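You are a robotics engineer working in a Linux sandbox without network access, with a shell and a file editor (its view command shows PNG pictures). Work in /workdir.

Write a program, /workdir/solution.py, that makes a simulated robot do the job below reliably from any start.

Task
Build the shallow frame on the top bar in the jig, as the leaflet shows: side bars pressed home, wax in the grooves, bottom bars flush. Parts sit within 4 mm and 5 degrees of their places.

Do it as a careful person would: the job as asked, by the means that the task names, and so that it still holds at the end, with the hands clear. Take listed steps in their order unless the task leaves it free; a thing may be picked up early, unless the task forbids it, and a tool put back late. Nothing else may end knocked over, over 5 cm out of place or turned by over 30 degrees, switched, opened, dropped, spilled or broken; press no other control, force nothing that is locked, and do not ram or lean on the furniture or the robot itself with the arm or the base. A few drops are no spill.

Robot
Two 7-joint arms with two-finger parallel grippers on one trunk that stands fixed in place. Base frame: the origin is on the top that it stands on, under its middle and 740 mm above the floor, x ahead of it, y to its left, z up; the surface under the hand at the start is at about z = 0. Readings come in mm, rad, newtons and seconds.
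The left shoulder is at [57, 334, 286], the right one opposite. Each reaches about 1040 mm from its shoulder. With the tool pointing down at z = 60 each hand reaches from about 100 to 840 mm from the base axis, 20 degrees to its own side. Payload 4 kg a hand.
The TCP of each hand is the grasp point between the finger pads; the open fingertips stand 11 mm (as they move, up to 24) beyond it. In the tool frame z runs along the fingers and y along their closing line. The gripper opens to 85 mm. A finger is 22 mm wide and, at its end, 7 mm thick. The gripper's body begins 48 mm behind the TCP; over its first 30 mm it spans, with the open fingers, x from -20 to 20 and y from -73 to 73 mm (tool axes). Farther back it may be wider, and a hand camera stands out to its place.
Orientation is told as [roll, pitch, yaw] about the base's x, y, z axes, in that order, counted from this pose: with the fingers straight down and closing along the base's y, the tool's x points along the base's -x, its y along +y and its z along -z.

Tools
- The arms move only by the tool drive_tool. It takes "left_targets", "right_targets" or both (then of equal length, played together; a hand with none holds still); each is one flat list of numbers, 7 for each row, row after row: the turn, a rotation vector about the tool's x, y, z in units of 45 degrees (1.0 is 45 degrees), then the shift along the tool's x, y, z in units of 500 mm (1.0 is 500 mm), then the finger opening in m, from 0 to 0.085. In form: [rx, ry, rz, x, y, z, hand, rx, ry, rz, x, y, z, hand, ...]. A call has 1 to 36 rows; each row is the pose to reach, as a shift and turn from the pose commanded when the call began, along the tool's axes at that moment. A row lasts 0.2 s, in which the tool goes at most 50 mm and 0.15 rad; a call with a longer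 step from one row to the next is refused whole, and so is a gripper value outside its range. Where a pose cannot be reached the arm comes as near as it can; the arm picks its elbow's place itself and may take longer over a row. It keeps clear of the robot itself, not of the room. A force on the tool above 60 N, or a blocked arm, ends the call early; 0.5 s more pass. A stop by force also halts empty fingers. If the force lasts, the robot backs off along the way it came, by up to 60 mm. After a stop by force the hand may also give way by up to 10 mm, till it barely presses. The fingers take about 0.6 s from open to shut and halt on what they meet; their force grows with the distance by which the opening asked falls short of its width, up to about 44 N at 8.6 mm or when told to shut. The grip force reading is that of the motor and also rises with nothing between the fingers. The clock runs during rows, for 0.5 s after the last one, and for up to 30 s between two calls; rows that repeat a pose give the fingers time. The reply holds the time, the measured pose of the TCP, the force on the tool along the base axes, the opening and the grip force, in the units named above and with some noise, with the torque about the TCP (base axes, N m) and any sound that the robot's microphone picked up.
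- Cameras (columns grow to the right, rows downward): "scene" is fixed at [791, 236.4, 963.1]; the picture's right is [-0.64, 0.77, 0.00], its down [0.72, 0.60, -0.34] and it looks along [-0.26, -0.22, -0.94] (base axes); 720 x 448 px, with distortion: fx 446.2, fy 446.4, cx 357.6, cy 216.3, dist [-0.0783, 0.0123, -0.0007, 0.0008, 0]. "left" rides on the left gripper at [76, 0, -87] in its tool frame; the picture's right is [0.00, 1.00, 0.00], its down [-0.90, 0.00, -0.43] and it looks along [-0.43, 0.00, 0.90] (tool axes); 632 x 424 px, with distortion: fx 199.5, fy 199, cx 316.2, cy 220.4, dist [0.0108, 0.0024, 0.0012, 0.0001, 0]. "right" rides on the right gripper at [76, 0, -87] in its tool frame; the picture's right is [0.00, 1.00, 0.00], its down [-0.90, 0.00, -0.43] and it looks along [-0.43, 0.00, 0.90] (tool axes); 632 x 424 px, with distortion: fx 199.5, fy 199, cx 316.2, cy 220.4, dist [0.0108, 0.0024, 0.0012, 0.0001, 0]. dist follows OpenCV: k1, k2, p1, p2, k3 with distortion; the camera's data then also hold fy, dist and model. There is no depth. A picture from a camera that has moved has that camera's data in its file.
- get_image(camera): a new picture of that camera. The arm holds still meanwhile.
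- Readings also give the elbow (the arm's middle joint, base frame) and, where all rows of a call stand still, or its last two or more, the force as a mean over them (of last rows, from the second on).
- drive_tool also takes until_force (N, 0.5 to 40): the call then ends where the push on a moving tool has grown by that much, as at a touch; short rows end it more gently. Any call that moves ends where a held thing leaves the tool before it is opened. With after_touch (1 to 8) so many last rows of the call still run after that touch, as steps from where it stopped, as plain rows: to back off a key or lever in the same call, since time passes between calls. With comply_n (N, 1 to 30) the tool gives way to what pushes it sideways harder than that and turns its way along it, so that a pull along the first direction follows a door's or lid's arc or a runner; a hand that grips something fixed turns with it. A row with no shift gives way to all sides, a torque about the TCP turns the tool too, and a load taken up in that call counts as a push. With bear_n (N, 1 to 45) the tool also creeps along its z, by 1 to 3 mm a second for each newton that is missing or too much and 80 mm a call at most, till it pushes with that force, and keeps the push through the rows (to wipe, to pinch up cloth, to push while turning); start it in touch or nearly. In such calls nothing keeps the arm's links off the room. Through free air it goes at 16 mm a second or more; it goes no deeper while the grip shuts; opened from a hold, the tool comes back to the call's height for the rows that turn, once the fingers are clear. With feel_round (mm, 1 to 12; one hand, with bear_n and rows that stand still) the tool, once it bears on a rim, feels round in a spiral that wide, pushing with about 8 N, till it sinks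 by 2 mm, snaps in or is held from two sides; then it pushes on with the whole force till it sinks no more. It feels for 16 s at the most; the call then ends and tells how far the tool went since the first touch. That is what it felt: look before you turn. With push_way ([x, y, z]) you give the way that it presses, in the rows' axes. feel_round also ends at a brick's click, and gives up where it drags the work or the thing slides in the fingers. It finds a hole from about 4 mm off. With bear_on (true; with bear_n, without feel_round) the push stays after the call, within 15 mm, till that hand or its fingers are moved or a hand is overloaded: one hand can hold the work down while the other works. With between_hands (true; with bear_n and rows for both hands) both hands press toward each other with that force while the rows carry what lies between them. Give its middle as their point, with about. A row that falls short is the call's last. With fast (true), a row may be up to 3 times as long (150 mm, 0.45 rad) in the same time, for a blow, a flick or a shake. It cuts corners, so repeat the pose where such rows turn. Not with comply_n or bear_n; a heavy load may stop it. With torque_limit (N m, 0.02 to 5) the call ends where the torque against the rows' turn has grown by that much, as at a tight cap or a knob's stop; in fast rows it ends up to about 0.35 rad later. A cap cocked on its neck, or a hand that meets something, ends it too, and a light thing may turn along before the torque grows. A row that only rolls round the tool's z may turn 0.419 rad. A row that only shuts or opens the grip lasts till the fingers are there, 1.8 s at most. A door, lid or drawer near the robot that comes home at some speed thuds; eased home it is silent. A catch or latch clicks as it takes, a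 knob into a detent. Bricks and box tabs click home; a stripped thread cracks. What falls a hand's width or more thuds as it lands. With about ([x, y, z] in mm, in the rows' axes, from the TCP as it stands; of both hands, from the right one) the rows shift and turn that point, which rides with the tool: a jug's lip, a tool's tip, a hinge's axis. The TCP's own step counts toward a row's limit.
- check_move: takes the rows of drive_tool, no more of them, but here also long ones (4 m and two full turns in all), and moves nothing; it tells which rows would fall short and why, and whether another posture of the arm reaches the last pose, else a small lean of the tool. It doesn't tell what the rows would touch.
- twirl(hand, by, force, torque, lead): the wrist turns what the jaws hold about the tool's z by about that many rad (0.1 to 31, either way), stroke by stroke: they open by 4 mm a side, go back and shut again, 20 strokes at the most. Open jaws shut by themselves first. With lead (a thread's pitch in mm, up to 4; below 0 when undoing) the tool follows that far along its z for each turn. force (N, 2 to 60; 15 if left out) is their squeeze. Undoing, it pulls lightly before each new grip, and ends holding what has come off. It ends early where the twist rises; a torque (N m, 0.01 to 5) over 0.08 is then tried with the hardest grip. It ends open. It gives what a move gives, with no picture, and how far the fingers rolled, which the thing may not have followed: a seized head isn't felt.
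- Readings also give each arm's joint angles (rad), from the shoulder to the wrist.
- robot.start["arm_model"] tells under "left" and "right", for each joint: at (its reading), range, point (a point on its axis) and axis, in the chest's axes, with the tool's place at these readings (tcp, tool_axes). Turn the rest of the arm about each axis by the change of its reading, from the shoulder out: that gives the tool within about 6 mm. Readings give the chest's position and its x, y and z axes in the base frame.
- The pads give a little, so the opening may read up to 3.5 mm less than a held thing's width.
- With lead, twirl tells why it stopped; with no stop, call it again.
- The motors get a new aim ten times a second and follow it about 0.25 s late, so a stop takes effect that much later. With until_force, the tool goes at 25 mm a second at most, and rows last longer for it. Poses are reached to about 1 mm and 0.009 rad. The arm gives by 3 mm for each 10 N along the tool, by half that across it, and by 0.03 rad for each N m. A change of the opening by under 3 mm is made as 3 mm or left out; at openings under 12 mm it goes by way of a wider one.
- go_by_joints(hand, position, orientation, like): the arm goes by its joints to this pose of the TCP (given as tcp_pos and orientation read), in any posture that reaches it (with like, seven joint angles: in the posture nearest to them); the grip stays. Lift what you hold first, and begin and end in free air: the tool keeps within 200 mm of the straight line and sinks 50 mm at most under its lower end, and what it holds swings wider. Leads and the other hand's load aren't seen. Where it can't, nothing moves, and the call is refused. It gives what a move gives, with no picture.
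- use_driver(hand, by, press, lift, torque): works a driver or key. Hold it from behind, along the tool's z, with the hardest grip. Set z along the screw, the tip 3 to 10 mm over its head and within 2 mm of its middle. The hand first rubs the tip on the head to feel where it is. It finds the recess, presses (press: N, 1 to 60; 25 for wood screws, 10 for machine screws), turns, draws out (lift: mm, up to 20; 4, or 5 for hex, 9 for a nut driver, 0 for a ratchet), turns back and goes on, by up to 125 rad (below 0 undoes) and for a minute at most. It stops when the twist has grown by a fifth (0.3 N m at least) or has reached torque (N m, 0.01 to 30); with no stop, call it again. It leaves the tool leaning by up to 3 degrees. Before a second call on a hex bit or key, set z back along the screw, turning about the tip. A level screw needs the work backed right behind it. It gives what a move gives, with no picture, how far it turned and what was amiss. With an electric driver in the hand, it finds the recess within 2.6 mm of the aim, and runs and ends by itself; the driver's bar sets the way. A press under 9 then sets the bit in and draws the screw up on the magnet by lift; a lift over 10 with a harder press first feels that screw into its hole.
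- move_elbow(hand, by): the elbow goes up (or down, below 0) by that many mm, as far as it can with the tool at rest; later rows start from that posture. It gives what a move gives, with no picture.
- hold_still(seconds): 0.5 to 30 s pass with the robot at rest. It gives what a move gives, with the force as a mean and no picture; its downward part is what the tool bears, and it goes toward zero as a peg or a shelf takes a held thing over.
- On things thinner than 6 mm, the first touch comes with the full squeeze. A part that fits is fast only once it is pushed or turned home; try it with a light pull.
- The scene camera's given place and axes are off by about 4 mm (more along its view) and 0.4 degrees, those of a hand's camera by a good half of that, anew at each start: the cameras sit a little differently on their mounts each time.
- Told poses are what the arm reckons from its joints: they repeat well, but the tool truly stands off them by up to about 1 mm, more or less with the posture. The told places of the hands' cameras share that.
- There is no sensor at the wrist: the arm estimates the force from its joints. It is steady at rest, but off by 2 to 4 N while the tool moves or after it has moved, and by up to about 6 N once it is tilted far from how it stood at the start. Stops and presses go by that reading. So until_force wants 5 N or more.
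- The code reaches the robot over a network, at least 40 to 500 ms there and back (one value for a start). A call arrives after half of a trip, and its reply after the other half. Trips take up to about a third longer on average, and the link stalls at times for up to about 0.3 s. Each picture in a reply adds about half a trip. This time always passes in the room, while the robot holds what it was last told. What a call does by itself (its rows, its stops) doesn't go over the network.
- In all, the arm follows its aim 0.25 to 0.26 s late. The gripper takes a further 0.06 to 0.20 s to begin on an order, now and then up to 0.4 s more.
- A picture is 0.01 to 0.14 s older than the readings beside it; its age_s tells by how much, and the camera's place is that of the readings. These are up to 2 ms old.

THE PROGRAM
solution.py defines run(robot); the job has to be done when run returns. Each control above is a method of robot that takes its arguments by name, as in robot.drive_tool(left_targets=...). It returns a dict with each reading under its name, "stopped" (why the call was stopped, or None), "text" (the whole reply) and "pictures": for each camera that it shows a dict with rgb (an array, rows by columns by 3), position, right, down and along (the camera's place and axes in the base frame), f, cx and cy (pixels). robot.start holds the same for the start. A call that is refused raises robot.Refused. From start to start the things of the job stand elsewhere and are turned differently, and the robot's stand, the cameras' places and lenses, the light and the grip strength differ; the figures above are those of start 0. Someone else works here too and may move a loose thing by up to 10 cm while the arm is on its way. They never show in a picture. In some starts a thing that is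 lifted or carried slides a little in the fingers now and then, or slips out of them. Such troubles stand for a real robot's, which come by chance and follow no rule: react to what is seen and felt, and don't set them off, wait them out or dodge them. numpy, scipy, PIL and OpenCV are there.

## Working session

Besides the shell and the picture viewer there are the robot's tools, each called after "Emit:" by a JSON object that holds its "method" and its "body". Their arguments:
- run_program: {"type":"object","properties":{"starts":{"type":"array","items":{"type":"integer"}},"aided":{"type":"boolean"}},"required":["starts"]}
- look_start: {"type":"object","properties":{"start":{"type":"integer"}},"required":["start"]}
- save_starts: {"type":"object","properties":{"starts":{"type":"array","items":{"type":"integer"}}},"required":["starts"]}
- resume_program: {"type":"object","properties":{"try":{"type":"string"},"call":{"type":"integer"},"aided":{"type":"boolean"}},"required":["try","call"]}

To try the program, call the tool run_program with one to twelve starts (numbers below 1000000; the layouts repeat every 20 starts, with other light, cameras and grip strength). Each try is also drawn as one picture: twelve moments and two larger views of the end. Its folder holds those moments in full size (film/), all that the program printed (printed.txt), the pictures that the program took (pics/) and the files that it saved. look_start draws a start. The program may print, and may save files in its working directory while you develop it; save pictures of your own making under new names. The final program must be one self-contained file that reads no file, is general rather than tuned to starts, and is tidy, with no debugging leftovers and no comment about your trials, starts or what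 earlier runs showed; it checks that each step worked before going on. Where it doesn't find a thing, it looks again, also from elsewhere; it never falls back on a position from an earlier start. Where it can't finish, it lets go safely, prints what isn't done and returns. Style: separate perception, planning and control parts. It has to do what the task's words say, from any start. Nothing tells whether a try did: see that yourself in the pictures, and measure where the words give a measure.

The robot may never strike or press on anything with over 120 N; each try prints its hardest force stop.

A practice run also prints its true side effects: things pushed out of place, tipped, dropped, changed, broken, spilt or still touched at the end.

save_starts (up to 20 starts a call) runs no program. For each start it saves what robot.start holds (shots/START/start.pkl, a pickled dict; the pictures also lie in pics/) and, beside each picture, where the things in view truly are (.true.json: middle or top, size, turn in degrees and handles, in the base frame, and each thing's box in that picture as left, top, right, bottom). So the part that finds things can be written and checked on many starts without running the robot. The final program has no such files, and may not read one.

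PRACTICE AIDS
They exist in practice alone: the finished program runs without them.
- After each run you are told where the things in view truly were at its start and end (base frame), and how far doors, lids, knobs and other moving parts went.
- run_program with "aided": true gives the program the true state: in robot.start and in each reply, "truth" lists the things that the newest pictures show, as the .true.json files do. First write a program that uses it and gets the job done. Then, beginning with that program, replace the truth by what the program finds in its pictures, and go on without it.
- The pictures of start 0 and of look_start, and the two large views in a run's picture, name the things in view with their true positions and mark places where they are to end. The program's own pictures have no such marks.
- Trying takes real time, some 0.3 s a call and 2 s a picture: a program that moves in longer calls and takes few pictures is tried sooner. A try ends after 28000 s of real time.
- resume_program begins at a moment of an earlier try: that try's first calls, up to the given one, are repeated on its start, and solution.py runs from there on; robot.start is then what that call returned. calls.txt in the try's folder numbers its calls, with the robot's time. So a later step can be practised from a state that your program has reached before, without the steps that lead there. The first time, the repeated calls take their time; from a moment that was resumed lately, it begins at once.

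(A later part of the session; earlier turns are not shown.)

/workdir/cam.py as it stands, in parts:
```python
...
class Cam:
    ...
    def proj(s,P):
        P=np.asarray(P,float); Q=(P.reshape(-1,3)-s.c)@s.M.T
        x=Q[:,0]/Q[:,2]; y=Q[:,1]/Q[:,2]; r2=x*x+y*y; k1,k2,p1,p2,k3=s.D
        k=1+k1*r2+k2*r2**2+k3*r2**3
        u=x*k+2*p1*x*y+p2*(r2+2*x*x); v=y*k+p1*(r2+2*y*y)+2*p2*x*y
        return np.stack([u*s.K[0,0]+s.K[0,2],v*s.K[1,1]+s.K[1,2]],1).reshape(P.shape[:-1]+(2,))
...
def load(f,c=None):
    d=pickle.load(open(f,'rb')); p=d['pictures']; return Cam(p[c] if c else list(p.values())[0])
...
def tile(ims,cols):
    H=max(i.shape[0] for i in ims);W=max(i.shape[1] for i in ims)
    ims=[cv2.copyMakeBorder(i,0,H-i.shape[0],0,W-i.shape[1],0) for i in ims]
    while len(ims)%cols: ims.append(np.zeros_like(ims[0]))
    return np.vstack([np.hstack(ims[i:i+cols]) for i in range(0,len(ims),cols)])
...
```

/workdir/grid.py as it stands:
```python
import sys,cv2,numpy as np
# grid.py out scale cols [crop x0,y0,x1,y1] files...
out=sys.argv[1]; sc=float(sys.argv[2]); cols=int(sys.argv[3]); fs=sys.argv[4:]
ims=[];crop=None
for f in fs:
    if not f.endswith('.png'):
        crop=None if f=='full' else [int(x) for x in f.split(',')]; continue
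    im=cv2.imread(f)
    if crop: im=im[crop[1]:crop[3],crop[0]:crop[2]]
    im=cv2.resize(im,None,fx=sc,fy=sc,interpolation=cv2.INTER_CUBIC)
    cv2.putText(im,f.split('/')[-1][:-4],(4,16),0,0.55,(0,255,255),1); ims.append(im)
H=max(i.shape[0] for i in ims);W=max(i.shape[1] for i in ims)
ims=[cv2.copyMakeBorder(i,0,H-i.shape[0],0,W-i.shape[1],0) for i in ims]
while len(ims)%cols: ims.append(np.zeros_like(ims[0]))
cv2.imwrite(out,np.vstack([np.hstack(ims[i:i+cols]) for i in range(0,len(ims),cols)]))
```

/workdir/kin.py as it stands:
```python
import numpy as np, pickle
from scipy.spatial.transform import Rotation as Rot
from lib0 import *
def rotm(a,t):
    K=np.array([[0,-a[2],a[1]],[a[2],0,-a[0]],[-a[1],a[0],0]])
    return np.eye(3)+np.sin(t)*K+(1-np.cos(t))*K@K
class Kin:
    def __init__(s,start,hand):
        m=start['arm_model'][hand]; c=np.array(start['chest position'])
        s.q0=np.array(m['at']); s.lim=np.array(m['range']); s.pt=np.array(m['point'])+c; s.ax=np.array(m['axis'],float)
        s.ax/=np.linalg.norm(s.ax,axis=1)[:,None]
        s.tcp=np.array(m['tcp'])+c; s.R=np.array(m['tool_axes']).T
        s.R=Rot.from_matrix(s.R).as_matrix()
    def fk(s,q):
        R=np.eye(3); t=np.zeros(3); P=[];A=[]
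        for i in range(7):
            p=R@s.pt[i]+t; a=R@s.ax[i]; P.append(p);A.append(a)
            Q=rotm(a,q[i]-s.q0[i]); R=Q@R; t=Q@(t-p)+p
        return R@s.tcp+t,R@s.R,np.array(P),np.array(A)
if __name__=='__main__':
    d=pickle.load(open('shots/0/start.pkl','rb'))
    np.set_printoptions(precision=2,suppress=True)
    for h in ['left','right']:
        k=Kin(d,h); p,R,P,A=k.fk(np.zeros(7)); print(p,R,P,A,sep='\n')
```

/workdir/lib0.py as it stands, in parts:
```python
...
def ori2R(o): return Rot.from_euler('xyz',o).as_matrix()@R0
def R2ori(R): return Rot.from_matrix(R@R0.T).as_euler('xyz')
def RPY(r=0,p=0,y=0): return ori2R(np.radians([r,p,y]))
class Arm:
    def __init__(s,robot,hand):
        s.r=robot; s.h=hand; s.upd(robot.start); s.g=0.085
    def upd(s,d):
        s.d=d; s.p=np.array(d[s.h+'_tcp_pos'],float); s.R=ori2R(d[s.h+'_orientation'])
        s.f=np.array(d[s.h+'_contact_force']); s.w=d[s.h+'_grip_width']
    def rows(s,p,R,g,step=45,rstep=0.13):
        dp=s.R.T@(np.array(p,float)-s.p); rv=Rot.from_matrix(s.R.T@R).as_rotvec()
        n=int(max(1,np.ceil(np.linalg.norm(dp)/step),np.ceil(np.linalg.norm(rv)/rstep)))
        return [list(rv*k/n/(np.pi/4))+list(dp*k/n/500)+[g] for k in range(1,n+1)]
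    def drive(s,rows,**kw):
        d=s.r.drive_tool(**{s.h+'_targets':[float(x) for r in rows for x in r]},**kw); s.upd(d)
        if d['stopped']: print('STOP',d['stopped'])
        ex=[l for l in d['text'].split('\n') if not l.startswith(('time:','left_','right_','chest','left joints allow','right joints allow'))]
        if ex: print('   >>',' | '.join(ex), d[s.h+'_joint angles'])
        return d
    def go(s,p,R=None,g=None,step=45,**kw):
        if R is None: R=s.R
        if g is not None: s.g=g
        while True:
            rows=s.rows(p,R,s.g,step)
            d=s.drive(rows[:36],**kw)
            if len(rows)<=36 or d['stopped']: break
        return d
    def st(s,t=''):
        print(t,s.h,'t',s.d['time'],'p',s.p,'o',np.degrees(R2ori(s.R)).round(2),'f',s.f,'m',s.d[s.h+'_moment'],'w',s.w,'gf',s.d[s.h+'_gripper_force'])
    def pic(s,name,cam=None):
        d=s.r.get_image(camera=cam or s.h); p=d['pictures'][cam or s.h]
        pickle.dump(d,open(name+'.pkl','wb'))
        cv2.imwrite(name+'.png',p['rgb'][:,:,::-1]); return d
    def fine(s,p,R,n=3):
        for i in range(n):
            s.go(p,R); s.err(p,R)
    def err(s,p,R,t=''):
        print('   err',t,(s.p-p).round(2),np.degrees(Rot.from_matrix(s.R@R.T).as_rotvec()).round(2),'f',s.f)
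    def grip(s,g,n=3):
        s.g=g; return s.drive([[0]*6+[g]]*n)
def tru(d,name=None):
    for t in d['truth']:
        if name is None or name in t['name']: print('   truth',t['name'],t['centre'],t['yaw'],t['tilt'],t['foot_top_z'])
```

```bash
cd /workdir; python3 - <<'E'
import pickle,numpy as np
np.set_printoptions(precision=2,suppress=True,linewidth=200)
for t,cp,e,r,f,q,tm in pickle.load(open('runs/006_start19/log.pkl','rb')):
    if t in('big10','small_rep','big1rep'): print('%-9s'%t,'e',e,'r',r); continue
    print('%-9s'%t,'e',e,'r',r,'f',f,' '.join('%d'%(round(x*1000)%1000) for x in q))
E
```

```text
          e [-0.1 -0.2 -0.2] r [0. 0. 0.] f [-0.6  1.1 -0.7] 147 634 506 126 286 447 548
big1      e [0.02 0.31 0.06] r [ 0.   -0.11  0.  ] f [-0.3  1.1 -0.2] 164 661 510 136 298 410 531
big1      e [-0.06 -0.13  0.19] r [ 0.   -0.11  0.  ] f [-1.   0.2 -0.4] 113 569 489 185 269 450 555
big1      e [ 0.43 -0.78  0.26] r [ 0.   -0.11  0.  ] f [0.4 0.7 0.7] 129 635 501 119 290 452 564
big1      e [-0.3  -0.13  0.89] r [-0.11 -0.11 -0.  ] f [-0.7  0.8 -1. ] 120 670 506 124 302 414 574
big1      e [-0.4  -0.34  0.31] r [ 0.   -0.11  0.  ] f [-2.   0.4  0. ] 195 682 508 7 305 515 534
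big1      e [ 0.67 -0.03 -0.36] r [ 0.   -0.11  0.  ] f [-0.3  0.7 -0.5] 105 592 487 199 281 417 557
big1      e [-0.29  0.99  0.87] r [-0.11 -0.11 -0.  ] f [-0.5  1.2  0.2] 138 627 492 203 295 381 524
big1      e [-0.17  0.48  0.61] r [-0.11 -0.11 -0.  ] f [-0.6  1.1 -0.6] 119 590 482 187 281 431 541
big1      e [-0.02  0.85  0.71] r [0. 0. 0.] f [-0.4  1.3 -1.2] 157 642 492 45 297 518 550
big1      e [-0.13  0.88  0.88] r [-0.11  0.    0.  ] f [-1.   0.5 -0.3] 133 670 497 42 304 496 578
big1rep   e [-0.34  0.84  0.9 ] r [ 0.   -0.11  0.  ]
big1rep   e [-0.06  0.59  0.79] r [ 0.   -0.11  0.  ]
big1rep   e [-0.53  0.62  1.04] r [ 0.   -0.11  0.  ]
big1rep   e [-0.51  0.34  0.53] r [ 0.   -0.11  0.  ]
big1rep   e [0.03 0.98 0.74] r [ 0.   -0.11  0.  ]
big1rep   e [-0.31  0.31  1.07] r [ 0.   -0.11  0.  ]
big1rep   e [0.14 0.19 0.22] r [ 0.   -0.11  0.  ]
big1rep   e [-0.37  0.74  0.86] r [ 0.   -0.11  0.  ]
big1rep   e [-0.54  0.39  0.89] r [ 0.   -0.11  0.  ]
big1rep   e [-0.15  0.37  1.12] r [ 0.   -0.11  0.  ]
big10     e [-0.68  0.16  0.87] r [ 0.   -0.11  0.  ]
big10     e [-0.01  0.05  1.02] r [-0.11 -0.11 -0.  ]
big10     e [ 0.42  0.42 -0.1 ] r [ 0.   -0.11  0.  ]
big10     e [-0.42  0.14 -0.29] r [ 0.   -0.11  0.  ]
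big10     e [-0.12  0.32  0.  ] r [ 0.   -0.11  0.  ]
big10     e [ 0.29 -0.41  0.2 ] r [ 0.   -0.11  0.  ]
big10     e [ 0.04  0.6  -0.31] r [ 0.   -0.11  0.  ]
big10     e [0.2  0.23 0.07] r [-0.11 -0.11 -0.  ]
big10     e [-0.09  0.32  0.45] r [-0.11 -0.11 -0.  ]
big10     e [-0.28  0.1  -0.36] r [0. 0. 0.]
mid       e [-0.72  0.16 -0.02] r [-0.11 -0.17 -0.11] f [-0.3  2.3  0.4] 131 637 492 136 297 433 550
mid       e [-0.31 -0.55  0.04] r [ 0.   -0.11  0.  ] f [-0.7  0.4 -0.7] 134 635 490 114 297 459 552
mid       e [0.31 0.12 0.38] r [-0.11 -0.17 -0.  ] f [-1.5  0.3  0. ] 131 623 489 140 293 445 546
mid       e [-0.08 -0.24  0.24] r [ 0.   -0.11  0.  ] f [-1.5  0.5  0.5] 141 642 492 122 298 445 543
mid       e [-0.12 -0.69  0.47] r [-0.11 -0.11 -0.  ] f [-1.9  1.3 -0.8] 133 637 490 127 297 443 548
mid       e [-0.01  0.16  0.35] r [ 0.   -0.11  0.  ] f [ 0.4  0.9 -1.1] 141 634 489 117 297 457 541
mid       e [ 0.28 -0.26  0.59] r [-0.11 -0.17 -0.  ] f [-0.6 -0.1  0.6] 134 623 487 143 293 440 541
mid       e [-0.73  0.25 -0.33] r [ 0.   -0.11  0.  ] f [-1.5  0.5 -0.9] 131 625 487 159 295 426 538
mid       e [-0.26  0.2   0.17] r [ 0.   -0.11  0.  ] f [-1.   1.3 -1.2] 140 637 489 112 298 459 545
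mid       e [-1.03 -0.13  0.57] r [ 0.   -0.11  0.  ] f [-1.7  0.   1.2] 129 623 485 159 295 426 539
small     e [-0.43  0.01 -0.2 ] r [ 0.   -0.11  0.  ] f [-0.3  1.4 -0.1] 140 634 487 129 297 447 539
small     e [-0.19  0.42 -0.23] r [ 0.   -0.11  0.  ] f [-1.3  1.5 -1.3] 140 637 489 129 298 443 539
small     e [-0.16  0.32  0.23] r [ 0.   -0.11  0.  ] f [-1.1  0.9 -0.7] 140 639 489 126 298 445 539
small     e [-0.26 -0.36  0.14] r [-0.11 -0.11 -0.  ] f [-1.2  0.8 -0.7] 138 632 487 133 297 443 539
small     e [ 0.27  0.22 -0.57] r [ 0.   -0.11  0.  ] f [-1.4  1.4 -0.5] 138 639 489 126 298 445 543
small     e [ 0.06 -0.25  0.02] r [ 0.   -0.11  0.  ] f [-1.   0.6  0.3] 136 634 487 131 298 445 541
small     e [ 0.12 -0.31  0.34] r [ 0.   -0.11  0.  ] f [-0.9  0.8  0.4] 141 639 489 121 300 450 541
small     e [ 0.02 -0.04 -0.54] r [-0.11 -0.11 -0.  ] f [-1.4  0.4  0. ] 136 635 487 133 298 440 541
small     e [-0.52 -0.13  0.07] r [ 0.   -0.11  0.  ] f [-0.8  0.5 -0.1] 134 634 487 138 298 440 541
small     e [-0.07  0.05 -0.39] r [ 0.   -0.11  0.  ] f [-1.4  0.7 -0.8] 140 637 487 122 298 450 541
small_rep e [-0.53  0.   -0.04] r [ 0.   -0.11  0.  ]
small_rep e [-0.26 -0.62 -0.21] r [ 0.   -0.11  0.  ]
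small_rep e [-0.23 -0.28 -0.19] r [ 0.   -0.11  0.  ]
small_rep e [-0.48 -0.24  0.21] r [ 0.   -0.11  0.  ]
small_rep e [-0.17 -0.33 -0.03] r [ 0.   -0.11  0.  ]
small_rep e [-0.33 -0.31 -0.29] r [ 0.   -0.11  0.  ]
small_rep e [-0.14 -0.23 -0.03] r [ 0.   -0.11  0.  ]
small_rep e [-0.48  0.35  0.55] r [ 0.   -0.11  0.  ]
small_rep e [ 0.06 -0.04 -0.  ] r [ 0.   -0.11  0.  ]
small_rep e [-0.18 -0.38 -0.34] r [ 0.   -0.11  0.  ]
          e [-0.2  0.2  0.6] r [ 0.   -0.11  0.  ] f [-1.5 -0.2 -0.1] 138 635 485 127 298 447 539
down0.4   e [0.  0.3 0. ] r [ 0.   -0.11  0.  ] f [-1.2  0.  -0.4] 136 635 487 131 298 443 539
down0.4   e [0.  0.3 0.4] r [ 0.   -0.11  0.  ] f [-1.1  0.  -0.5] 136 635 487 131 298 443 539
down0.4   e [ 0.3  0.1 -0.2] r [ 0.   -0.11  0.  ] f [-0.9  0.2 -0.2] 136 635 487 133 300 442 539
down0.4   e [0.3 0.1 0.1] r [ 0.   -0.11  0.  ] f [-1.   0.1 -0.2] 136 635 487 133 300 442 539
down0.4   e [0.3 0.1 0.5] r [ 0.   -0.11  0.  ] f [-1.   0.1 -0.2] 136 635 487 133 300 442 539
down0.4   e [ 0.   0.  -0.1] r [ 0.   -0.11  0.  ] f [-1.2  0.5 -0.7] 136 637 487 134 300 438 539
down0.4   e [0.  0.  0.3] r [ 0.   -0.11  0.  ] f [-1.1  0.5 -0.7] 136 637 487 134 300 438 539
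down0.4   e [0.  0.  0.7] r [ 0.   -0.11  0.  ] f [-1.2  0.4 -0.7] 136 637 487 134 300 438 539
down0.4   e [ 0.1  0.2 -0.1] r [ 0.   -0.11  0.  ] f [-0.1  0.6 -0.5] 136 637 487 138 300 436 539
down0.4   e [0.1 0.2 0.3] r [ 0.   -0.11  0.  ] f [ 0.   0.5 -0.5] 136 637 487 138 300 436 539
down0.4   e [ 0.1  0.3 -0.2] r [ 0.   -0.11  0.  ] f [-0.5  1.2  0.3] 136 637 487 140 300 433 538
down0.4   e [0.1 0.3 0.2] r [ 0.   -0.11  0.  ] f [-0.5  1.2  0.3] 136 637 487 140 300 433 538
down0.4   e [0.1 0.3 0.6] r [ 0.   -0.11  0.  ] f [-0.4  1.2  0.3] 136 637 487 140 300 433 538
down0.4   e [ 0.2  0.3 -0.1] r [ 0.   -0.11  0.  ] f [-0.2  0.5  1.1] 136 639 487 143 300 429 538
down0.4   e [0.2 0.2 0.4] r [ 0.   -0.11  0.  ] f [-0.2  0.5  1.2] 136 639 487 143 300 429 538
          e [-0.2  0.2  0.4] r [-0.11 -0.11 -0.  ] f [-1.3  0.3  0.8] 136 635 485 129 298 445 541
down2     e [0.1 0.3 0. ] r [ 0.   -0.11  0.  ] f [-1.   0.6 -0.2] 136 637 485 133 300 440 539
down2     e [ 0.2  0.2 -0.4] r [ 0.   -0.11  0.  ] f [-1.6  0.3  0.5] 136 637 485 140 300 435 538
down2     e [0.2 0.2 0.6] r [ 0.   -0.11  0.  ] f [-1.4  0.5  0.3] 136 639 485 143 302 429 538
down2     e [ 0.1  0.  -0.4] r [ 0.   -0.11  0.  ] f [-0.9  1.5 -1.2] 134 641 487 148 302 422 536
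down2     e [ 0.2 -0.2  0.6] r [ 0.   -0.11  0.  ] f [-1.1  1.5 -0.7] 134 641 487 152 302 419 536
down2     e [-0.3  0.1 -0.1] r [ 0.   -0.11  0.  ] f [-1.2  1.1 -1.7] 134 641 487 161 302 410 534
down2     e [-0.2  0.  -0.3] r [ 0.   -0.11  0.  ] f [-0.2  0.9 -0.5] 134 642 487 164 304 407 532
down2     e [-0.4  0.1 -0.1] r [ 0.   -0.11  0.  ] f [-0.8  0.9 -0.3] 133 644 487 169 304 400 532
down2     e [-0.2  0.  -0.3] r [ 0.   -0.11  0.  ] f [-1.8  0.5  1.1] 133 644 487 175 305 395 531
down2     e [-0.3 -0.2 -0.2] r [ 0.   -0.11  0.  ] f [-1.1  0.6  1.2] 133 646 487 178 305 389 531
down2     e [-0.3 -0.2 -0.4] r [ 0.   -0.11  0.  ] f [-1.2  1.   0.8] 133 648 487 183 305 382 529
down2     e [-0.2 -0.3 -0.4] r [ 0.   -0.11  0.  ] f [-1.4  1.7  0.6] 131 648 487 189 307 377 529
down2     e [-0.4  0.  -0.4] r [ 0.   -0.11  0.  ] f [-0.4  1.1  1.1] 131 649 487 192 307 372 527
down2     e [-0.1 -0.2  0.5] r [ 0.   -0.11  0.  ] f [-0.5  1.3 -0.1] 131 651 489 196 309 368 527
down2     e [-0.2 -0.4 -0.4] r [ 0.   -0.11  0.  ] f [-0.7  0.5  0. ] 131 653 489 201 309 361 525
          e [-0.1 -0.2  0.5] r [-0.11 -0.11 -0.  ] f [-1.4  0.2 -0.7] 134 635 482 129 300 445 538
yaw0.1    e [ 0.  -0.1  0. ] r [ 0.   -0.11 -0.1 ] f [-1.3  0.2 -0.6] 136 635 482 129 302 447 538
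yaw0.1    e [ 0.  -0.1  0.1] r [ 0.   -0.11 -0.2 ] f [-1.4  0.1 -0.6] 136 635 482 129 302 447 538
yaw0.1    e [ 0.  -0.1  0.1] r [ 0.   -0.11 -0.3 ] f [-1.4  0.2 -0.6] 136 635 482 129 302 447 538
yaw0.1    e [ 0.  -0.1  0.1] r [ 0.   -0.11  0.12] f [-1.1  0.3 -0.4] 136 635 483 129 300 445 531
yaw0.1    e [ 0.  -0.1  0.1] r [ 0.   -0.11  0.02] f [-1.1  0.3 -0.4] 136 635 483 129 300 445 531
yaw0.1    e [ 0.  -0.1  0.1] r [ 0.   -0.11 -0.08] f [-1.1  0.2 -0.3] 136 635 483 129 300 445 531
yaw0.1    e [ 0.  -0.1  0.1] r [ 0.   -0.11 -0.18] f [-1.2  0.2 -0.3] 136 635 483 129 300 445 531
yaw0.1    e [ 0.  -0.1  0.1] r [ 0.   -0.11 -0.28] f [-1.2  0.2 -0.3] 136 635 483 129 300 445 531
yaw0.1    e [ 0.  -0.1  0. ] r [ 0.   -0.11  0.13] f [-1.   0.4 -0.1] 138 635 485 129 298 445 522
yaw0.1    e [ 0.  -0.1  0.1] r [ 0.   -0.11  0.03] f [-1.   0.5 -0.2] 138 635 485 129 298 445 522
yaw0.1    e [ 0.  -0.1  0. ] r [ 0.   -0.11 -0.07] f [-1.   0.5 -0.1] 138 635 485 129 298 445 522
          e [ 0.  -0.1  0.1] r [ 0.   -0.11  0.  ] f [-0.8 -0.3  0.4] 134 635 482 129 302 445 538
until     e [-0.3  0.1 -0.2] r [ 0.   -0.11  0.  ] f [-1.8  0.5 -0.6] 134 639 482 141 304 433 536
until     e [ 0.1 -0.3 -0.4] r [ 0.   -0.11  0.  ] f [-1.6  1.  -0.6] 133 642 483 154 305 417 532
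until     e [-0.1 -0.6 -0.1] r [-0.11 -0.11 -0.  ] f [-1.2  0.5 -0.4] 145 641 510 164 290 401 543
until     e [-0.1 -0.5 -0.1] r [ 0.   -0.11  0.  ] f [ 0.  -0.2 -0.5] 145 642 510 176 291 388 539
until     e [ 0.1  0.5 -0.2] r [ 0.   -0.11  0.  ] f [-0.2  0.3 -0.6] 141 646 511 189 293 374 539
until     e [ 0.2 -0.2  0.2] r [ 0.   -0.11  0.  ] f [0.  0.3 0. ] 141 649 511 199 295 360 536
until     e [-0.7  0.6 -0.4] r [ 0.   -0.11  0.  ] f [-1.3  0.6 -0.1] 140 649 511 215 297 344 534
```

```bash
cd /workdir; python3 - <<'E'
s=open('lib0.py').read()
i=s.index('class Arm'); j=s.index('def tru(')
s=s[:i]+'''class Arm:
    def __init__(s,robot,hand):
        s.r=robot; s.h=hand; s.upd(robot.start); s.g=round(s.w/1000,4); s.sync()
    def sync(s): s.cp,s.cR=s.p.copy(),s.R.copy()
    def upd(s,d):
        s.d=d; s.p=np.array(d[s.h+'_tcp_pos'],float); s.R=ori2R(d[s.h+'_orientation'])
        s.f=np.array(d[s.h+'_contact_force']); s.w=d[s.h+'_grip_width']
    def drive(s,rows,**kw):
        d=s.r.drive_tool(**{s.h+'_targets':[float(x) for r in rows for x in r]},**kw); s.upd(d)
        ex=[l for l in d['text'].split('\\n') if not l.startswith(('time:','left_','right_','chest','left joints allow','right joints allow'))]
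        if ex: print('   >>',' | '.join(ex).replace('the force on the tool changed by as much as was asked; the commanded pose now lies on the row\\'s line, as far along as the tool got','touch'))
        return d
    def go(s,p,R=None,g=None,step=45,rep=0,**kw):
        if R is None: R=s.cR
        p=np.array(p,float)
        if g is not None: s.g=g
        g=min(s.g,0.085)
        dp=s.cR.T@(p-s.cp); rv=Rot.from_matrix(s.cR.T@R).as_rotvec()
        n=int(max(1,np.ceil(np.linalg.norm(dp)/step),np.ceil(np.linalg.norm(rv)/0.13)))
        n=min(n,36-rep)
        rows=[list(rv*k/n/(np.pi/4))+list(dp*k/n/500)+[g] for k in range(1,n+1)]
        rows+=[rows[-1]]*rep
        d=s.drive(rows,**kw)
        if d['stopped'] and 'line' in d['stopped']:
            u=p-s.cp; t=np.clip((s.p-s.cp)@u/(u@u),0,1); s.cp=s.cp+t*u; s.cR=s.cR@Rot.from_rotvec(rv*t).as_matrix()
        elif d['stopped'] or 'bear_n' in kw: s.sync()
        else: s.cp,s.cR=p,R
        if np.linalg.norm(s.cp-s.p)>3 and not kw: print('   SHORT',(s.p-s.cp).round(1),s.d[s.h+'_joint angles'])
        return d
    def joints(s,p,R,like=None):
        kw={} if like is None else {'like':[float(x) for x in like]}
        d=s.r.go_by_joints(hand=s.h,position=[float(x) for x in p],orientation=[float(x) for x in R2ori(R)],**kw); s.upd(d); s.cp,s.cR=np.array(p,float),R
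        return d
    def st(s,t=''):
        print(t,s.h[0],'t',s.d['time'],'p',s.p,'o',np.degrees(R2ori(s.R)).round(2),'f',s.f,'m',s.d[s.h+'_moment'],'w',s.w,'gf',s.d[s.h+'_gripper_force'])
    def q(s): print('   q',s.d[s.h+'_joint angles'],'elbow',s.d[s.h+'_elbow'])
    def pic(s,name,cam=None):
        d=s.r.get_image(camera=cam or s.h); p=d['pictures'][cam or s.h]; d['state']=s.d
        pickle.dump(d,open(name+'.pkl','wb'))
        cv2.imwrite(name+'.png',p['rgb'][:,:,::-1]); return d
    def grip(s,g,n=3):
        s.g=g; return s.drive([[0]*6+[g]]*n)
'''+s[j:]
open('lib0.py','w').write(s)
E
cat > body.py <<'E'
def run(robot):
    L=Arm(robot,'left'); Rr=Arm(robot,'right')
    Rr.go([330,-300,450],RPY()); Rr.q()
    L.go([345,50,300],RPY(0,0,90),g=0.05); L.q()
    L.go([345,-35,220]); L.pic('pre0')
    L.go([345,-35,180]); L.pic('pre1')
    L.go([345,-35,138]); L.pic('pre2')
    L.grip(0); L.st('grip'); tru(L.pic('grip'),'side')
    L.go([345,-35,200],step=10); L.st('lift'); tru(L.pic('lift'),'side')
    L.go([330,100,260],RPY(0,0,0)); L.pic('held')
    L.pic('right0','right')
    L.go([406.5,32,200]); L.pic('hover0')
    L.go([406.5,32,168]); L.pic('hover1'); L.st()
    L.go([406.5,32,158]); L.pic('hover2'); L.st()
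    L.go([406.5,32,140],until_force=6,step=3); L.st('touch'); tru(L.pic('touch'),'side')
    z=L.cp[2]
    for k in range(1,10):
        L.go([406.5,32,z-2*k],rep=2); L.st('push%d'%k)
    tru(L.pic('pushed'),'side')
    L.go([406.5,32,L.p[2]],rep=2); L.st('relax')
    L.go([406.5,32,L.p[2]+3],rep=2); L.st('pull')
    L.go([406.5,32,L.cp[2]-3],rep=2); L.st('relax')
    L.grip(0.05); L.go([406.5,32,220]); tru(L.pic('done'),'side')
E
cat lib0.py body.py > solution.py
```

```text
(no output)
```

Emit:
{"method": "run_program", "body": {"starts": [19], "aided": true}}

```text
start 19: the program ran to its end; ended at 48 s after 39 calls; force stops 0; side effects: none; picture: runs/007_start19/film.png
truly, at the start (base frame, mm): wax foundation sheet middle [580.0, -37.0, 70.0], turned 180.0 degrees; frame bottom bar middle [538.0, 160.0, 4.0], turned 175.0 degrees; frame bottom bar middle [580.0, 77.0, 18.0], turned 180.0 degrees; frame side bar middle [815.0, -35.0, 78.0], turned -90.0 degrees; frame side bar middle [345.0, -35.0, 78.0], turned -90.0 degrees; leaflet middle [652.0, -335.0, 133.0], turned 177.0 degrees; frame top bar middle [580.0, 32.0, 23.0], turned 180.0 degrees
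truly, at the end (base frame, mm): wax foundation sheet middle [580.0, -37.0, 70.0], turned 180.0 degrees; frame bottom bar middle [538.0, 160.0, 4.0], turned 175.0 degrees; frame bottom bar middle [580.0, 77.0, 18.0], turned 180.0 degrees; frame side bar middle [815.0, -35.0, 78.0], turned -90.0 degrees; frame side bar middle [406.0, 32.0, 84.0], turned 180.0 degrees; frame top bar middle [580.0, 32.0, 23.0], turned 180.0 degrees
6.9  31.3 145.6] o [ 0.11 -0.29 -0.17] f [-1.   1.8  0.5] m [-0.24, -0.14, 0.08] w 28.1 gf 37.8
   truth frame side bar [815.0, -35.0, 78.0] -90.0 0 [8.0, 148.0]
   truth frame side bar [407.0, 31.0, 86.0] 180.0 0 [16.0, 155.0]
push1 l t 28.4 p [406.9  31.2 145.5] o [ 0.11 -0.29 -0.17] f [-1.3  2.2  4. ] m [-0.19, -0.1, 0.09] w 28.1 gf 38.0
   SHORT [ 0.3 -0.5  3.8] [0.283, 0.623, -0.663, 1.703, 0.457, 0.969, 2.026]
push2 l t 29.9 p [406.8  31.5 145.4] o [ 0.   -0.4  -0.17] f [-0.9  1.9  7.4] m [-0.18, -0.02, 0.11] w 28.1 gf 37.8
   SHORT [ 0.7 -1.2  5.7] [0.286, 0.627, -0.661, 1.698, 0.459, 0.976, 2.025]
push3 l t 31.2 p [407.2  30.8 145.3] o [ 0.23 -0.4  -0.23] f [-1.9  2.6 11.8] m [0.01, -0.08, 0.1] w 28.1 gf 37.5
   SHORT [ 0.9 -0.7  7.8] [0.286, 0.625, -0.661, 1.7, 0.459, 0.97, 2.025]
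push4 l t 32.6 p [407.4  31.3 145.4] o [ 0.11 -0.46 -0.23] f [-1.9  2.4 15.2] m [-0.01, -0.09, 0.11] w 28.1 gf 37.6
   >> heard: snap
   SHORT [ 0.9 -0.6  8.8] [0.284, 0.625, -0.661, 1.705, 0.461, 0.965, 2.023]
push5 l t 34.0 p [407.4  31.4 144.4] o [ 0.   -0.57 -0.23] f [-3.   3.4 18.4] m [-0.07, -0.15, 0.14] w 28.1 gf 38.1
   SHORT [ 0.9 -1.  10.8] [0.288, 0.625, -0.66, 1.702, 0.463, 0.969, 2.021]
push6 l t 35.5 p [407.4  31.  144.4] o [ 0.17 -0.57 -0.17] f [-3.4  4.9 22.6] m [0.03, -0.13, 0.12] w 28.1 gf 37.5
   SHORT [ 0.9 -0.9 12.7] [0.288, 0.625, -0.66, 1.705, 0.464, 0.965, 2.021]
push7 l t 36.9 p [407.4  31.1 144.3] o [ 0.06 -0.69 -0.17] f [-4.5  5.  26.2] m [0.0, -0.14, 0.14] w 28.1 gf 37.5
   SHORT [ 1.2 -0.6 10.3] [0.288, 0.63, -0.656, 1.712, 0.469, 0.949, 2.016]
push8 l t 38.2 p [407.7  31.4 139.9] o [ 0.   -0.8  -0.17] f [-1.1  2.7 20.7] m [0.07, -0.2, 0.13] w 28.1 gf 37.8
   SHORT [ 1.2 -0.8 12.1] [0.291, 0.63, -0.654, 1.712, 0.471, 0.951, 2.014]
push9 l t 39.6 p [407.7  31.2 139.7] o [ 0.11 -0.8  -0.11] f [-1.2  3.8 24.5] m [0.14, -0.2, 0.11] w 28.1 gf 37.6
   truth frame side bar [815.0, -35.0, 78.0] -90.0 0 [8.0, 148.0]
   truth frame side bar [407.0, 31.0, 84.0] 180.0 0 [15.0, 154.0]
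relax l t 41.5 p [406.9  31.8 139.4] o [-0.   -0.4  -0.23] f [ 2.1 -0.2  0.9] m [-0.09, -0.42, 0.07] w 28.1 gf 37.8
pull l t 42.9 p [407.2  31.8 142.5] o [ 0.11  0.   -0.23] f [-1.3  1.2 -1.1] m [-0.08, -0.48, -0.03] w 28.1 gf 37.8
relax l t 44.3 p [406.5  32.1 139.5] o [ 0.11 -0.23 -0.23] f [ 0.8 -0.4  2. ] m [0.09, -0.37, 0.05] w 28.1 gf 37.9
   truth frame side bar [815.0, -35.0, 78.0] -90.0 0 [8.0, 148.0]
   truth frame side bar [406.0, 32.0, 84.0] 180.0 0 [15.0, 154.0]
```

```bash
cd /workdir/runs/007_start19; head -14 printed.txt | cut -c1-200; python3 /workdir/grid.py /workdir/v/a.png 2.2 4 216,90,416,330 pre2.png lift.png held.png hover0.png hover1.png hover2.png touch.png pushed.png
```

```text
   q [-0.072, -0.087, -0.154, 1.482, -0.016, 1.744, 3.058] elbow [21.9, -333.0, 704.8]
   q [0.466, 0.258, -0.403, 1.607, 0.11, 1.295, 0.679] elbow [156.8, 288.1, 693.0]
grip l t 12.1 p [344.7 -34.4 137.9] o [ 0.    0.   90.13] f [-1.2  0.6 -0.2] m [-0.13, -0.14, 0.11] w 28.1 gf 37.5
   truth frame side bar [815.0, -35.0, 78.0] -90.0 0 [8.0, 148.0]
   truth frame side bar [345.0, -35.0, 78.0] -90.0 0 [8.0, 148.0]
lift l t 14.8 p [344.7 -34.9 199.8] o [ 0.    0.   90.13] f [-0.3  0.3 -1.3] m [0.0, -0.08, -0.16] w 28.1 gf 37.8
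   truth frame side bar [815.0, -35.0, 78.0] -90.0 0 [8.0, 148.0]
   truth frame side bar [345.0, -35.0, 140.0] -90.0 0 [70.0, 210.0]
 l t 22.5 p [406.3  31.  167.4] o [ 0.   -0.11 -0.11] f [-1.   0.3 -0.7] m [-0.14, -0.23, 0.04] w 28.1 gf 38.4
 l t 24.0 p [406.7  32.3 157.8] o [ 0.   -0.11 -0.11] f [-1.5  1.7 -0.1] m [-0.33, -0.39, 0.12] w 28.1 gf 38.0
   >> stopped in row 6 (left hand): touch
touch l t 26.6 p [406.9  31.3 145.6] o [ 0.11 -0.29 -0.17] f [-1.   1.8  0.5] m [-0.24, -0.14, 0.08] w 28.1 gf 37.8
   truth frame side bar [815.0, -35.0, 78.0] -90.0 0 [8.0, 148.0]
   truth frame side bar [407.0, 31.0, 86.0] 180.0 0 [16.0, 155.0]
```

View /workdir/v/a.png

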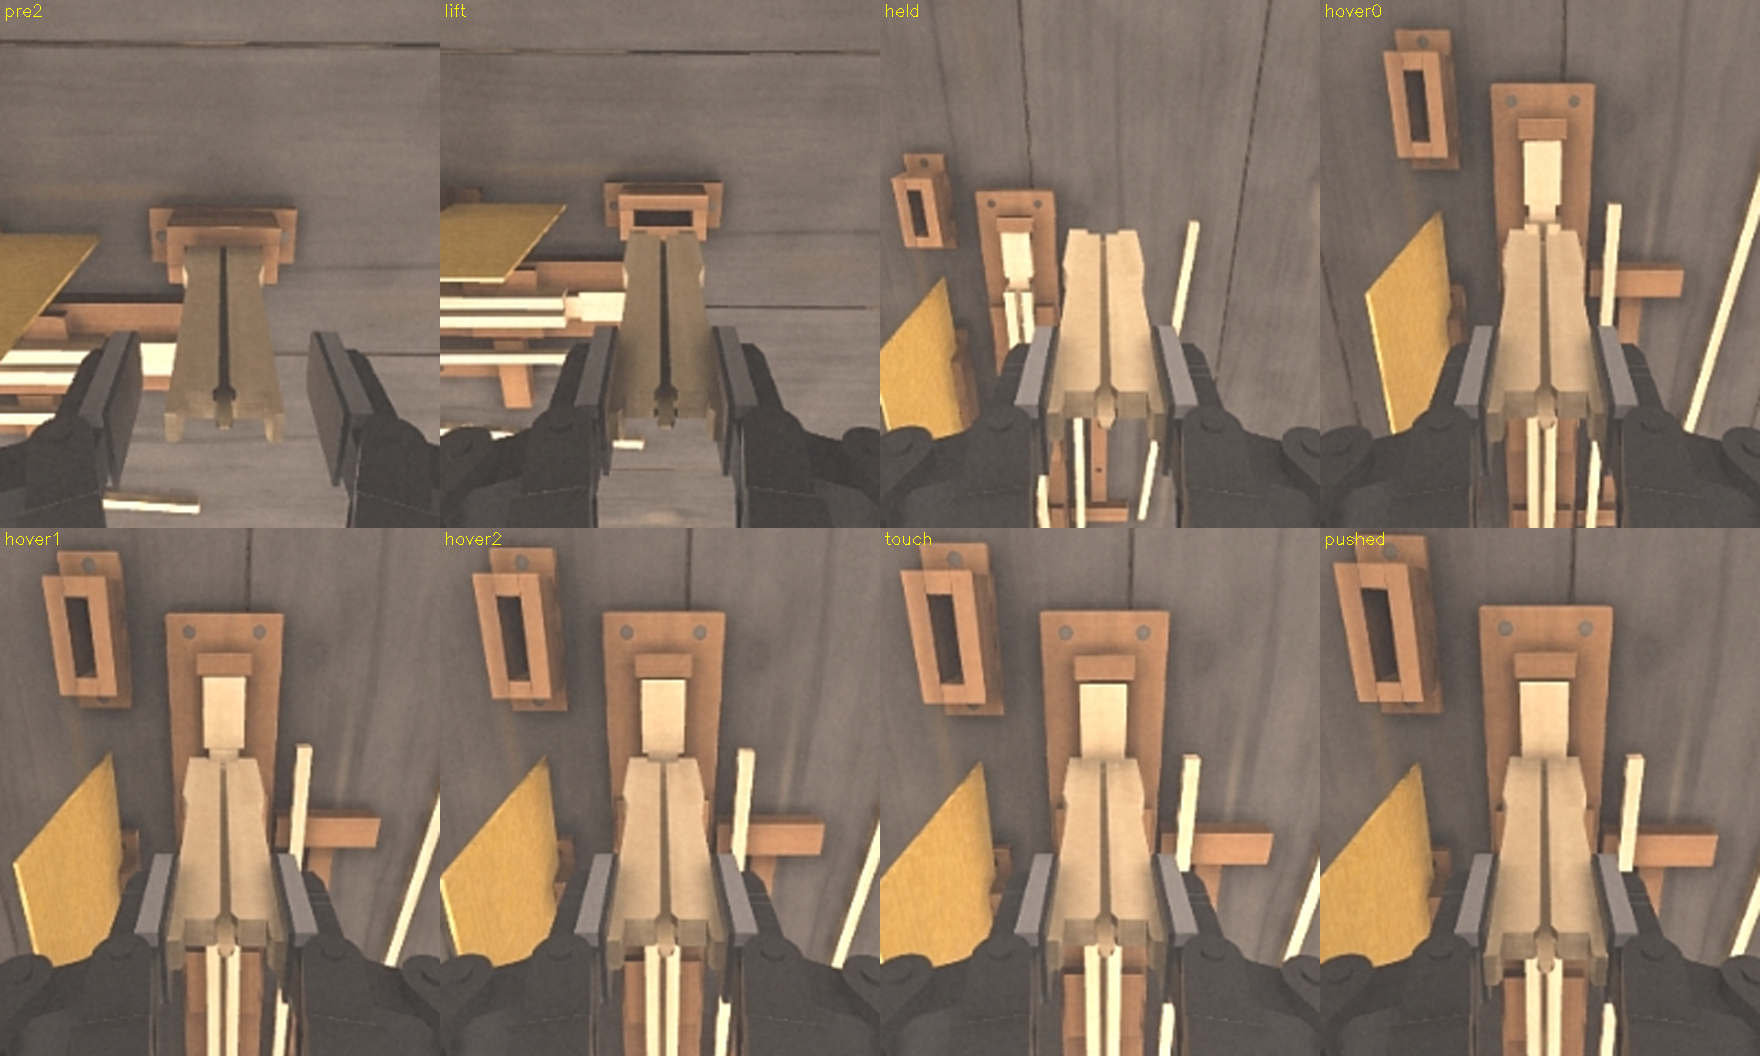

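```bash
cd /workdir; cat >> kin.py <<'E'

def ik(k,p,R,q,wq=None,it=200):
    q=np.array(q,float)
    for i in range(it):
        P,Rm,pts,A=k.fk(q)
        e=np.r_[p-P,300*Rot.from_matrix(R@Rm.T).as_rotvec()]
        if np.linalg.norm(e)<0.05: break
        J=np.vstack([np.cross(A,P-pts).T,300*A.T])
        dq=J.T@np.linalg.solve(J@J.T+100*np.eye(6),e); dq*=min(1,0.2/np.abs(dq).max())
        q=np.clip(q+dq,k.lim[:,0],k.lim[:,1])
    return q,np.linalg.norm(e),pts
E
python3 - <<'E'
import sys; sys.path.insert(0,'/workdir')
from kin import *
np.set_printoptions(precision=2,suppress=True,linewidth=200)
d=pickle.load(open('/workdir/shots/19/start.pkl','rb')); k=Kin(d,'left')
q0=[0.15,0.63,-0.5,1.12,0.28,1.45,2.5]
for th in (25,30,35,40,45):
  for name,p,R in [('pick',[815,-35,145],RPY(0,-th,0)),('picklift',[815,-35,200],RPY(0,-th,0)),('place',[753.5,32,151],RPY(0,-th,-90)),('placeup',[753.5,32,200],RPY(0,-th,-90)),('press',[753.5,32,178],RPY(0,-th,0))]:
    q,e,pts=ik(k,np.array(p,float),R,q0); print(th,name,q,round(e,1),round(np.linalg.norm(pts[5]-pts[1])),pts[3])
E
cat > body.py <<'E'
def run(robot):
    L=Arm(robot,'left'); Rr=Arm(robot,'right')
    Rr.go([330,-300,450],RPY()); Rr.q()
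    for i,(p,R) in enumerate([([450,-80,300],RPY(0,0,0)),([450,-80,300],RPY(0,0,90)),([450,-80,300],RPY(0,-40,0))]):
        L.go(p,R,g=0.03); L.pic('hand%d'%i,'right'); L.pic('handS%d'%i,'scene')
    L.go([700,0,260],RPY(0,-35,0)); L.q(); L.st(); L.pic('far0')
    L.go([790,-35,200],RPY(0,-35,0)); L.q(); L.st(); L.pic('far1')
    for a in range(0,100,30):
        L.go([753.5-25*np.sin(np.radians(2*a)),32,220],RPY(0,-35,-a)); L.q(); L.st()
    L.go([753.5,32,150],RPY(0,-35,-90)); L.q(); L.st(); L.pic('far2')
E
cat lib0.py body.py > solution.py
```

```text
25 pick [ 0.53  1.39 -0.27  0.03  0.49  1.38  2.62] 24.3 735 [419.67 126.31 363.89]
25 picklift [0.52 1.39 0.08 0.03 0.13 1.58 2.65] 133.8 735 [421.27 128.78 362.86]
25 place [ 0.15  1.45 -2.13  0.3   1.67  1.65  3.05] 351.7 727 [474.64 282.67 341.11]
25 placeup [ 0.21  1.34 -1.94  0.1   1.5   1.68  3.05] 378.5 734 [461.53 257.06 388.97]
25 press [ 0.36  0.94 -0.34  0.91  0.58  0.98  2.39] 0.0 661 [380.03 216.95 534.33]
30 pick [ 0.48  1.2  -0.3   0.48  0.62  1.07  2.42] 0.0 715 [409.33 152.62 438.95]
30 picklift [ 0.5   1.2  -0.32  0.31  0.61  1.22  2.5 ] 0.0 726 [405.24 147.   441.59]
30 place [ 0.09  1.5  -2.21  0.41  1.67  1.63  3.05] 342.7 720 [479.09 308.25 319.65]
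30 placeup [ 0.14  1.4  -2.22  0.25  1.67  1.68  3.05] 359.3 729 [471.63 287.32 363.13]
30 press [ 0.38  0.89 -0.29  1.05  0.65  0.84  2.28] 0.0 637 [365.36 214.55 551.1 ]
35 pick [ 0.49  1.13 -0.25  0.68  0.69  0.89  2.28] 0.0 693 [397.17 155.76 467.19]
35 picklift [ 0.49  1.09 -0.28  0.59  0.67  1.01  2.36] 0.0 704 [391.42 158.84 480.26]
35 place [ 0.04  1.55 -2.29  0.49  1.67  1.61  3.05] 339.0 713 [480.86 328.32 298.11]
35 placeup [ 0.08  1.46 -2.32  0.37  1.68  1.66  3.05] 347.5 722 [477.36 312.06 338.26]
35 press [ 0.42  0.85 -0.21  1.17  0.73  0.7   2.15] 0.0 614 [350.46 206.51 563.9 ]
40 pick [ 0.52  1.08 -0.16  0.84  0.77  0.74  2.14] 0.0 673 [383.84 150.18 485.13]
40 picklift [ 0.51  1.03 -0.22  0.76  0.74  0.85  2.22] 0.0 683 [377.56 159.17 502.4 ]
40 place [ 0.01  1.6  -2.36  0.55  1.66  1.59  3.05] 339.0 708 [480.72 343.87 276.19]
40 placeup [ 0.04  1.51 -2.4   0.46  1.68  1.64  3.05] 341.7 716 [480.08 331.03 314.38]
40 press [ 0.48  0.82 -0.11  1.28  0.84  0.57  1.99] 0.0 592 [334.53 191.72 572.97]
45 pick [ 0.57  1.05 -0.06  0.96  0.86  0.61  1.97] 0.0 654 [368.86 137.08 496.34]
45 picklift [ 0.55  0.99 -0.13  0.9   0.83  0.72  2.07] 0.0 663 [363.15 151.96 516.76]
45 place [-0.02  1.66 -2.43  0.59  1.66  1.57  3.05] 341.9 703 [479.11 355.41 254.06]
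45 placeup [ 0.    1.57 -2.47  0.52  1.67  1.62  3.05] 339.9 710 [480.77 345.27 290.72]
45 press [0.58 0.8  0.04 1.38 0.97 0.44 1.79] 0.0 572 [316.35 168.26 577.46]
```

Emit:
{"method": "run_program", "body": {"starts": [19], "aided": true}}

```text
start 19: the program ran to its end; ended at 28 s after 20 calls; force stops 0; side effects: none; picture: runs/008_start19/film.png
truly, at the start (base frame, mm): wax foundation sheet middle [580.0, -37.0, 70.0], turned 180.0 degrees; frame bottom bar middle [538.0, 160.0, 4.0], turned 175.0 degrees; frame bottom bar middle [580.0, 77.0, 18.0], turned 180.0 degrees; frame side bar middle [815.0, -35.0, 78.0], turned -90.0 degrees; frame side bar middle [345.0, -35.0, 78.0], turned -90.0 degrees; leaflet middle [652.0, -335.0, 133.0], turned 177.0 degrees; frame top bar middle [580.0, 32.0, 23.0], turned 180.0 degrees
truly, at the end (base frame, mm): wax foundation sheet middle [580.0, -37.0, 70.0], turned 180.0 degrees; frame bottom bar middle [538.0, 160.0, 4.0], turned 175.0 degrees; frame bottom bar middle [580.0, 77.0, 18.0], turned 180.0 degrees; frame side bar middle [815.0, -35.0, 78.0], turned -90.0 degrees; frame side bar middle [345.0, -35.0, 78.0], turned -90.0 degrees; frame top bar middle [580.0, 32.0, 23.0], turned 180.0 degrees; leaflet middle [652.0, -335.0, 133.0], turned 177.0 degrees
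   q [-0.086, -0.089, -0.164, 1.48, -0.016, 1.745, 3.061] elbow [21.9, -332.0, 704.8]
   q [0.452, 0.723, -0.332, 1.171, 0.764, 0.895, 2.112] elbow [312.0, 214.0, 603.0]
 l t 17.2 p [6.999e+02 2.000e-01 2.599e+02] o [  0.23 -34.78   0.  ] f [-0.6  1.2  0. ] m [-0.13, -0.06, -0.18] w 30.3 gf 0.0
   q [0.48, 1.025, -0.332, 0.747, 0.756, 0.97, 2.251] elbow [381.1, 170.0, 506.0]
 l t 19.0 p [790.  -35.1 200.8] o [  0.17 -34.89   0.  ] f [0.1 1.7 1.3] m [-0.2, 0.1, -0.18] w 30.3 gf 0.0
   q [0.372, 0.82, -0.326, 1.121, 0.775, 0.81, 2.176] elbow [347.0, 224.2, 574.0]
 l t 20.7 p [752.9  32.3 220.2] o [  0.11 -35.18   0.  ] f [0.5 1.4 1.8] m [0.0, 0.15, -0.18] w 30.3 gf 0.0
   q [0.04, 0.808, -0.679, 1.283, 0.717, 0.627, 2.8] elbow [362.1, 325.1, 578.9]
 l t 22.5 p [731.7  31.9 221.1] o [  0.17 -35.18 -30.42] f [-0.5  0.7  1.1] m [-0.04, -0.01, -0.04] w 30.3 gf 0.0
   >> left hand out of reach, approached as far as the arm can: row 5 (row 5: joint 7 at its end (1 is at the shoulder); short by 0.0 mm and 0.14 rad)
   q [-0.201, 1.349, -1.768, 1.154, 1.497, 1.232, 3.054] elbow [458.2, 424.0, 385.1]
 l t 24.8 p [732.1  32.5 220.2] o [  0.23 -34.89 -51.97] f [-0.8 -0.1  1.3] m [0.05, 0.04, 0.22] w 30.3 gf 0.1
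   >> left hand out of reach, approached as far as the arm can: row 1 (row 1: joint 7 at its end (1 is at the shoulder); short by 4.0 mm and 0.105 rad)
   SHORT [-20.6   1.4   0.1] [-0.171, 1.44, -1.946, 1.148, 1.651, 1.358, 3.065]
   q [-0.171, 1.44, -1.946, 1.148, 1.651, 1.358, 3.065] elbow [468.0, 414.9, 347.2]
 l t 25.9 p [732.9  33.4 220.1] o [  0.11 -34.89 -52.48] f [-0.5  0.4 -0.2] m [-0.08, -0.02, 0.14] w 30.3 gf 0.1
   SHORT [-20.9   1.3  -0.4] [-0.201, 1.546, -1.888, 1.236, 1.724, 1.272, 3.032]
   q [-0.201, 1.546, -1.888, 1.236, 1.724, 1.272, 3.032] elbow [469.2, 427.9, 302.2]
 l t 27.1 p [732.6  33.3 149.6] o [  0.17 -35.01 -52.54] f [-1.3  1.   2.1] m [-0.09, 0.03, 0.21] w 30.3 gf 0.0
```

```bash
cd /workdir; cat > /tmp/h.py <<'E'
import sys; sys.path.insert(0,'/workdir')
from cam import *
from lib0 import *
D='/workdir/runs/008_start19/'
ims=[]
for n in ['hand0','hand1','hand2','handS0','handS1','handS2']:
    d=pickle.load(open(D+n+'.pkl','rb')); c=load(D+n+'.pkl'); s=d['state']
    p=np.array(s['left_tcp_pos']); R=ori2R(s['left_orientation'])
    cen=c.proj(p+R@[30,0,-70]); h=110 if 'S' not in n else 70
    S=600/(2*h)
    M=np.array([[S,0,-(cen[0]-h)*S],[0,S,-(cen[1]-h)*S]])
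    im=cv2.warpAffine(c.rgb[:,:,::-1],M,(600,600),flags=cv2.INTER_CUBIC)
    def line(a,b,col):
        u=(c.proj(p+np.array([a,b],float)@R.T)@M[:,:2].T+M[:,2]).round().astype(int); cv2.line(im,tuple(u[0]),tuple(u[1]),col,1,cv2.LINE_AA)
    al=np.array([-.43,0,.903]); dn=np.array([-.903,0,-.43]); rt=np.array([0,1,0]); o=np.array([76,0,-87])
    import itertools
    C={k:o+rt*45*k[0]+dn*13*k[1]+al*(-12+12*k[2]) for k in itertools.product([-1,1],repeat=3)}
    for a in C:
        for b in C:
            if sum(x!=y for x,y in zip(a,b))==1: line(C[a],C[b],(0,0,255))
    line([0,0,0],[0,0,-200],(0,255,0))
    ims.append(im)
cv2.imwrite('/workdir/v/a.png',tile(ims,3))
E
python3 /tmp/h.py
```

```text
(no output)
```

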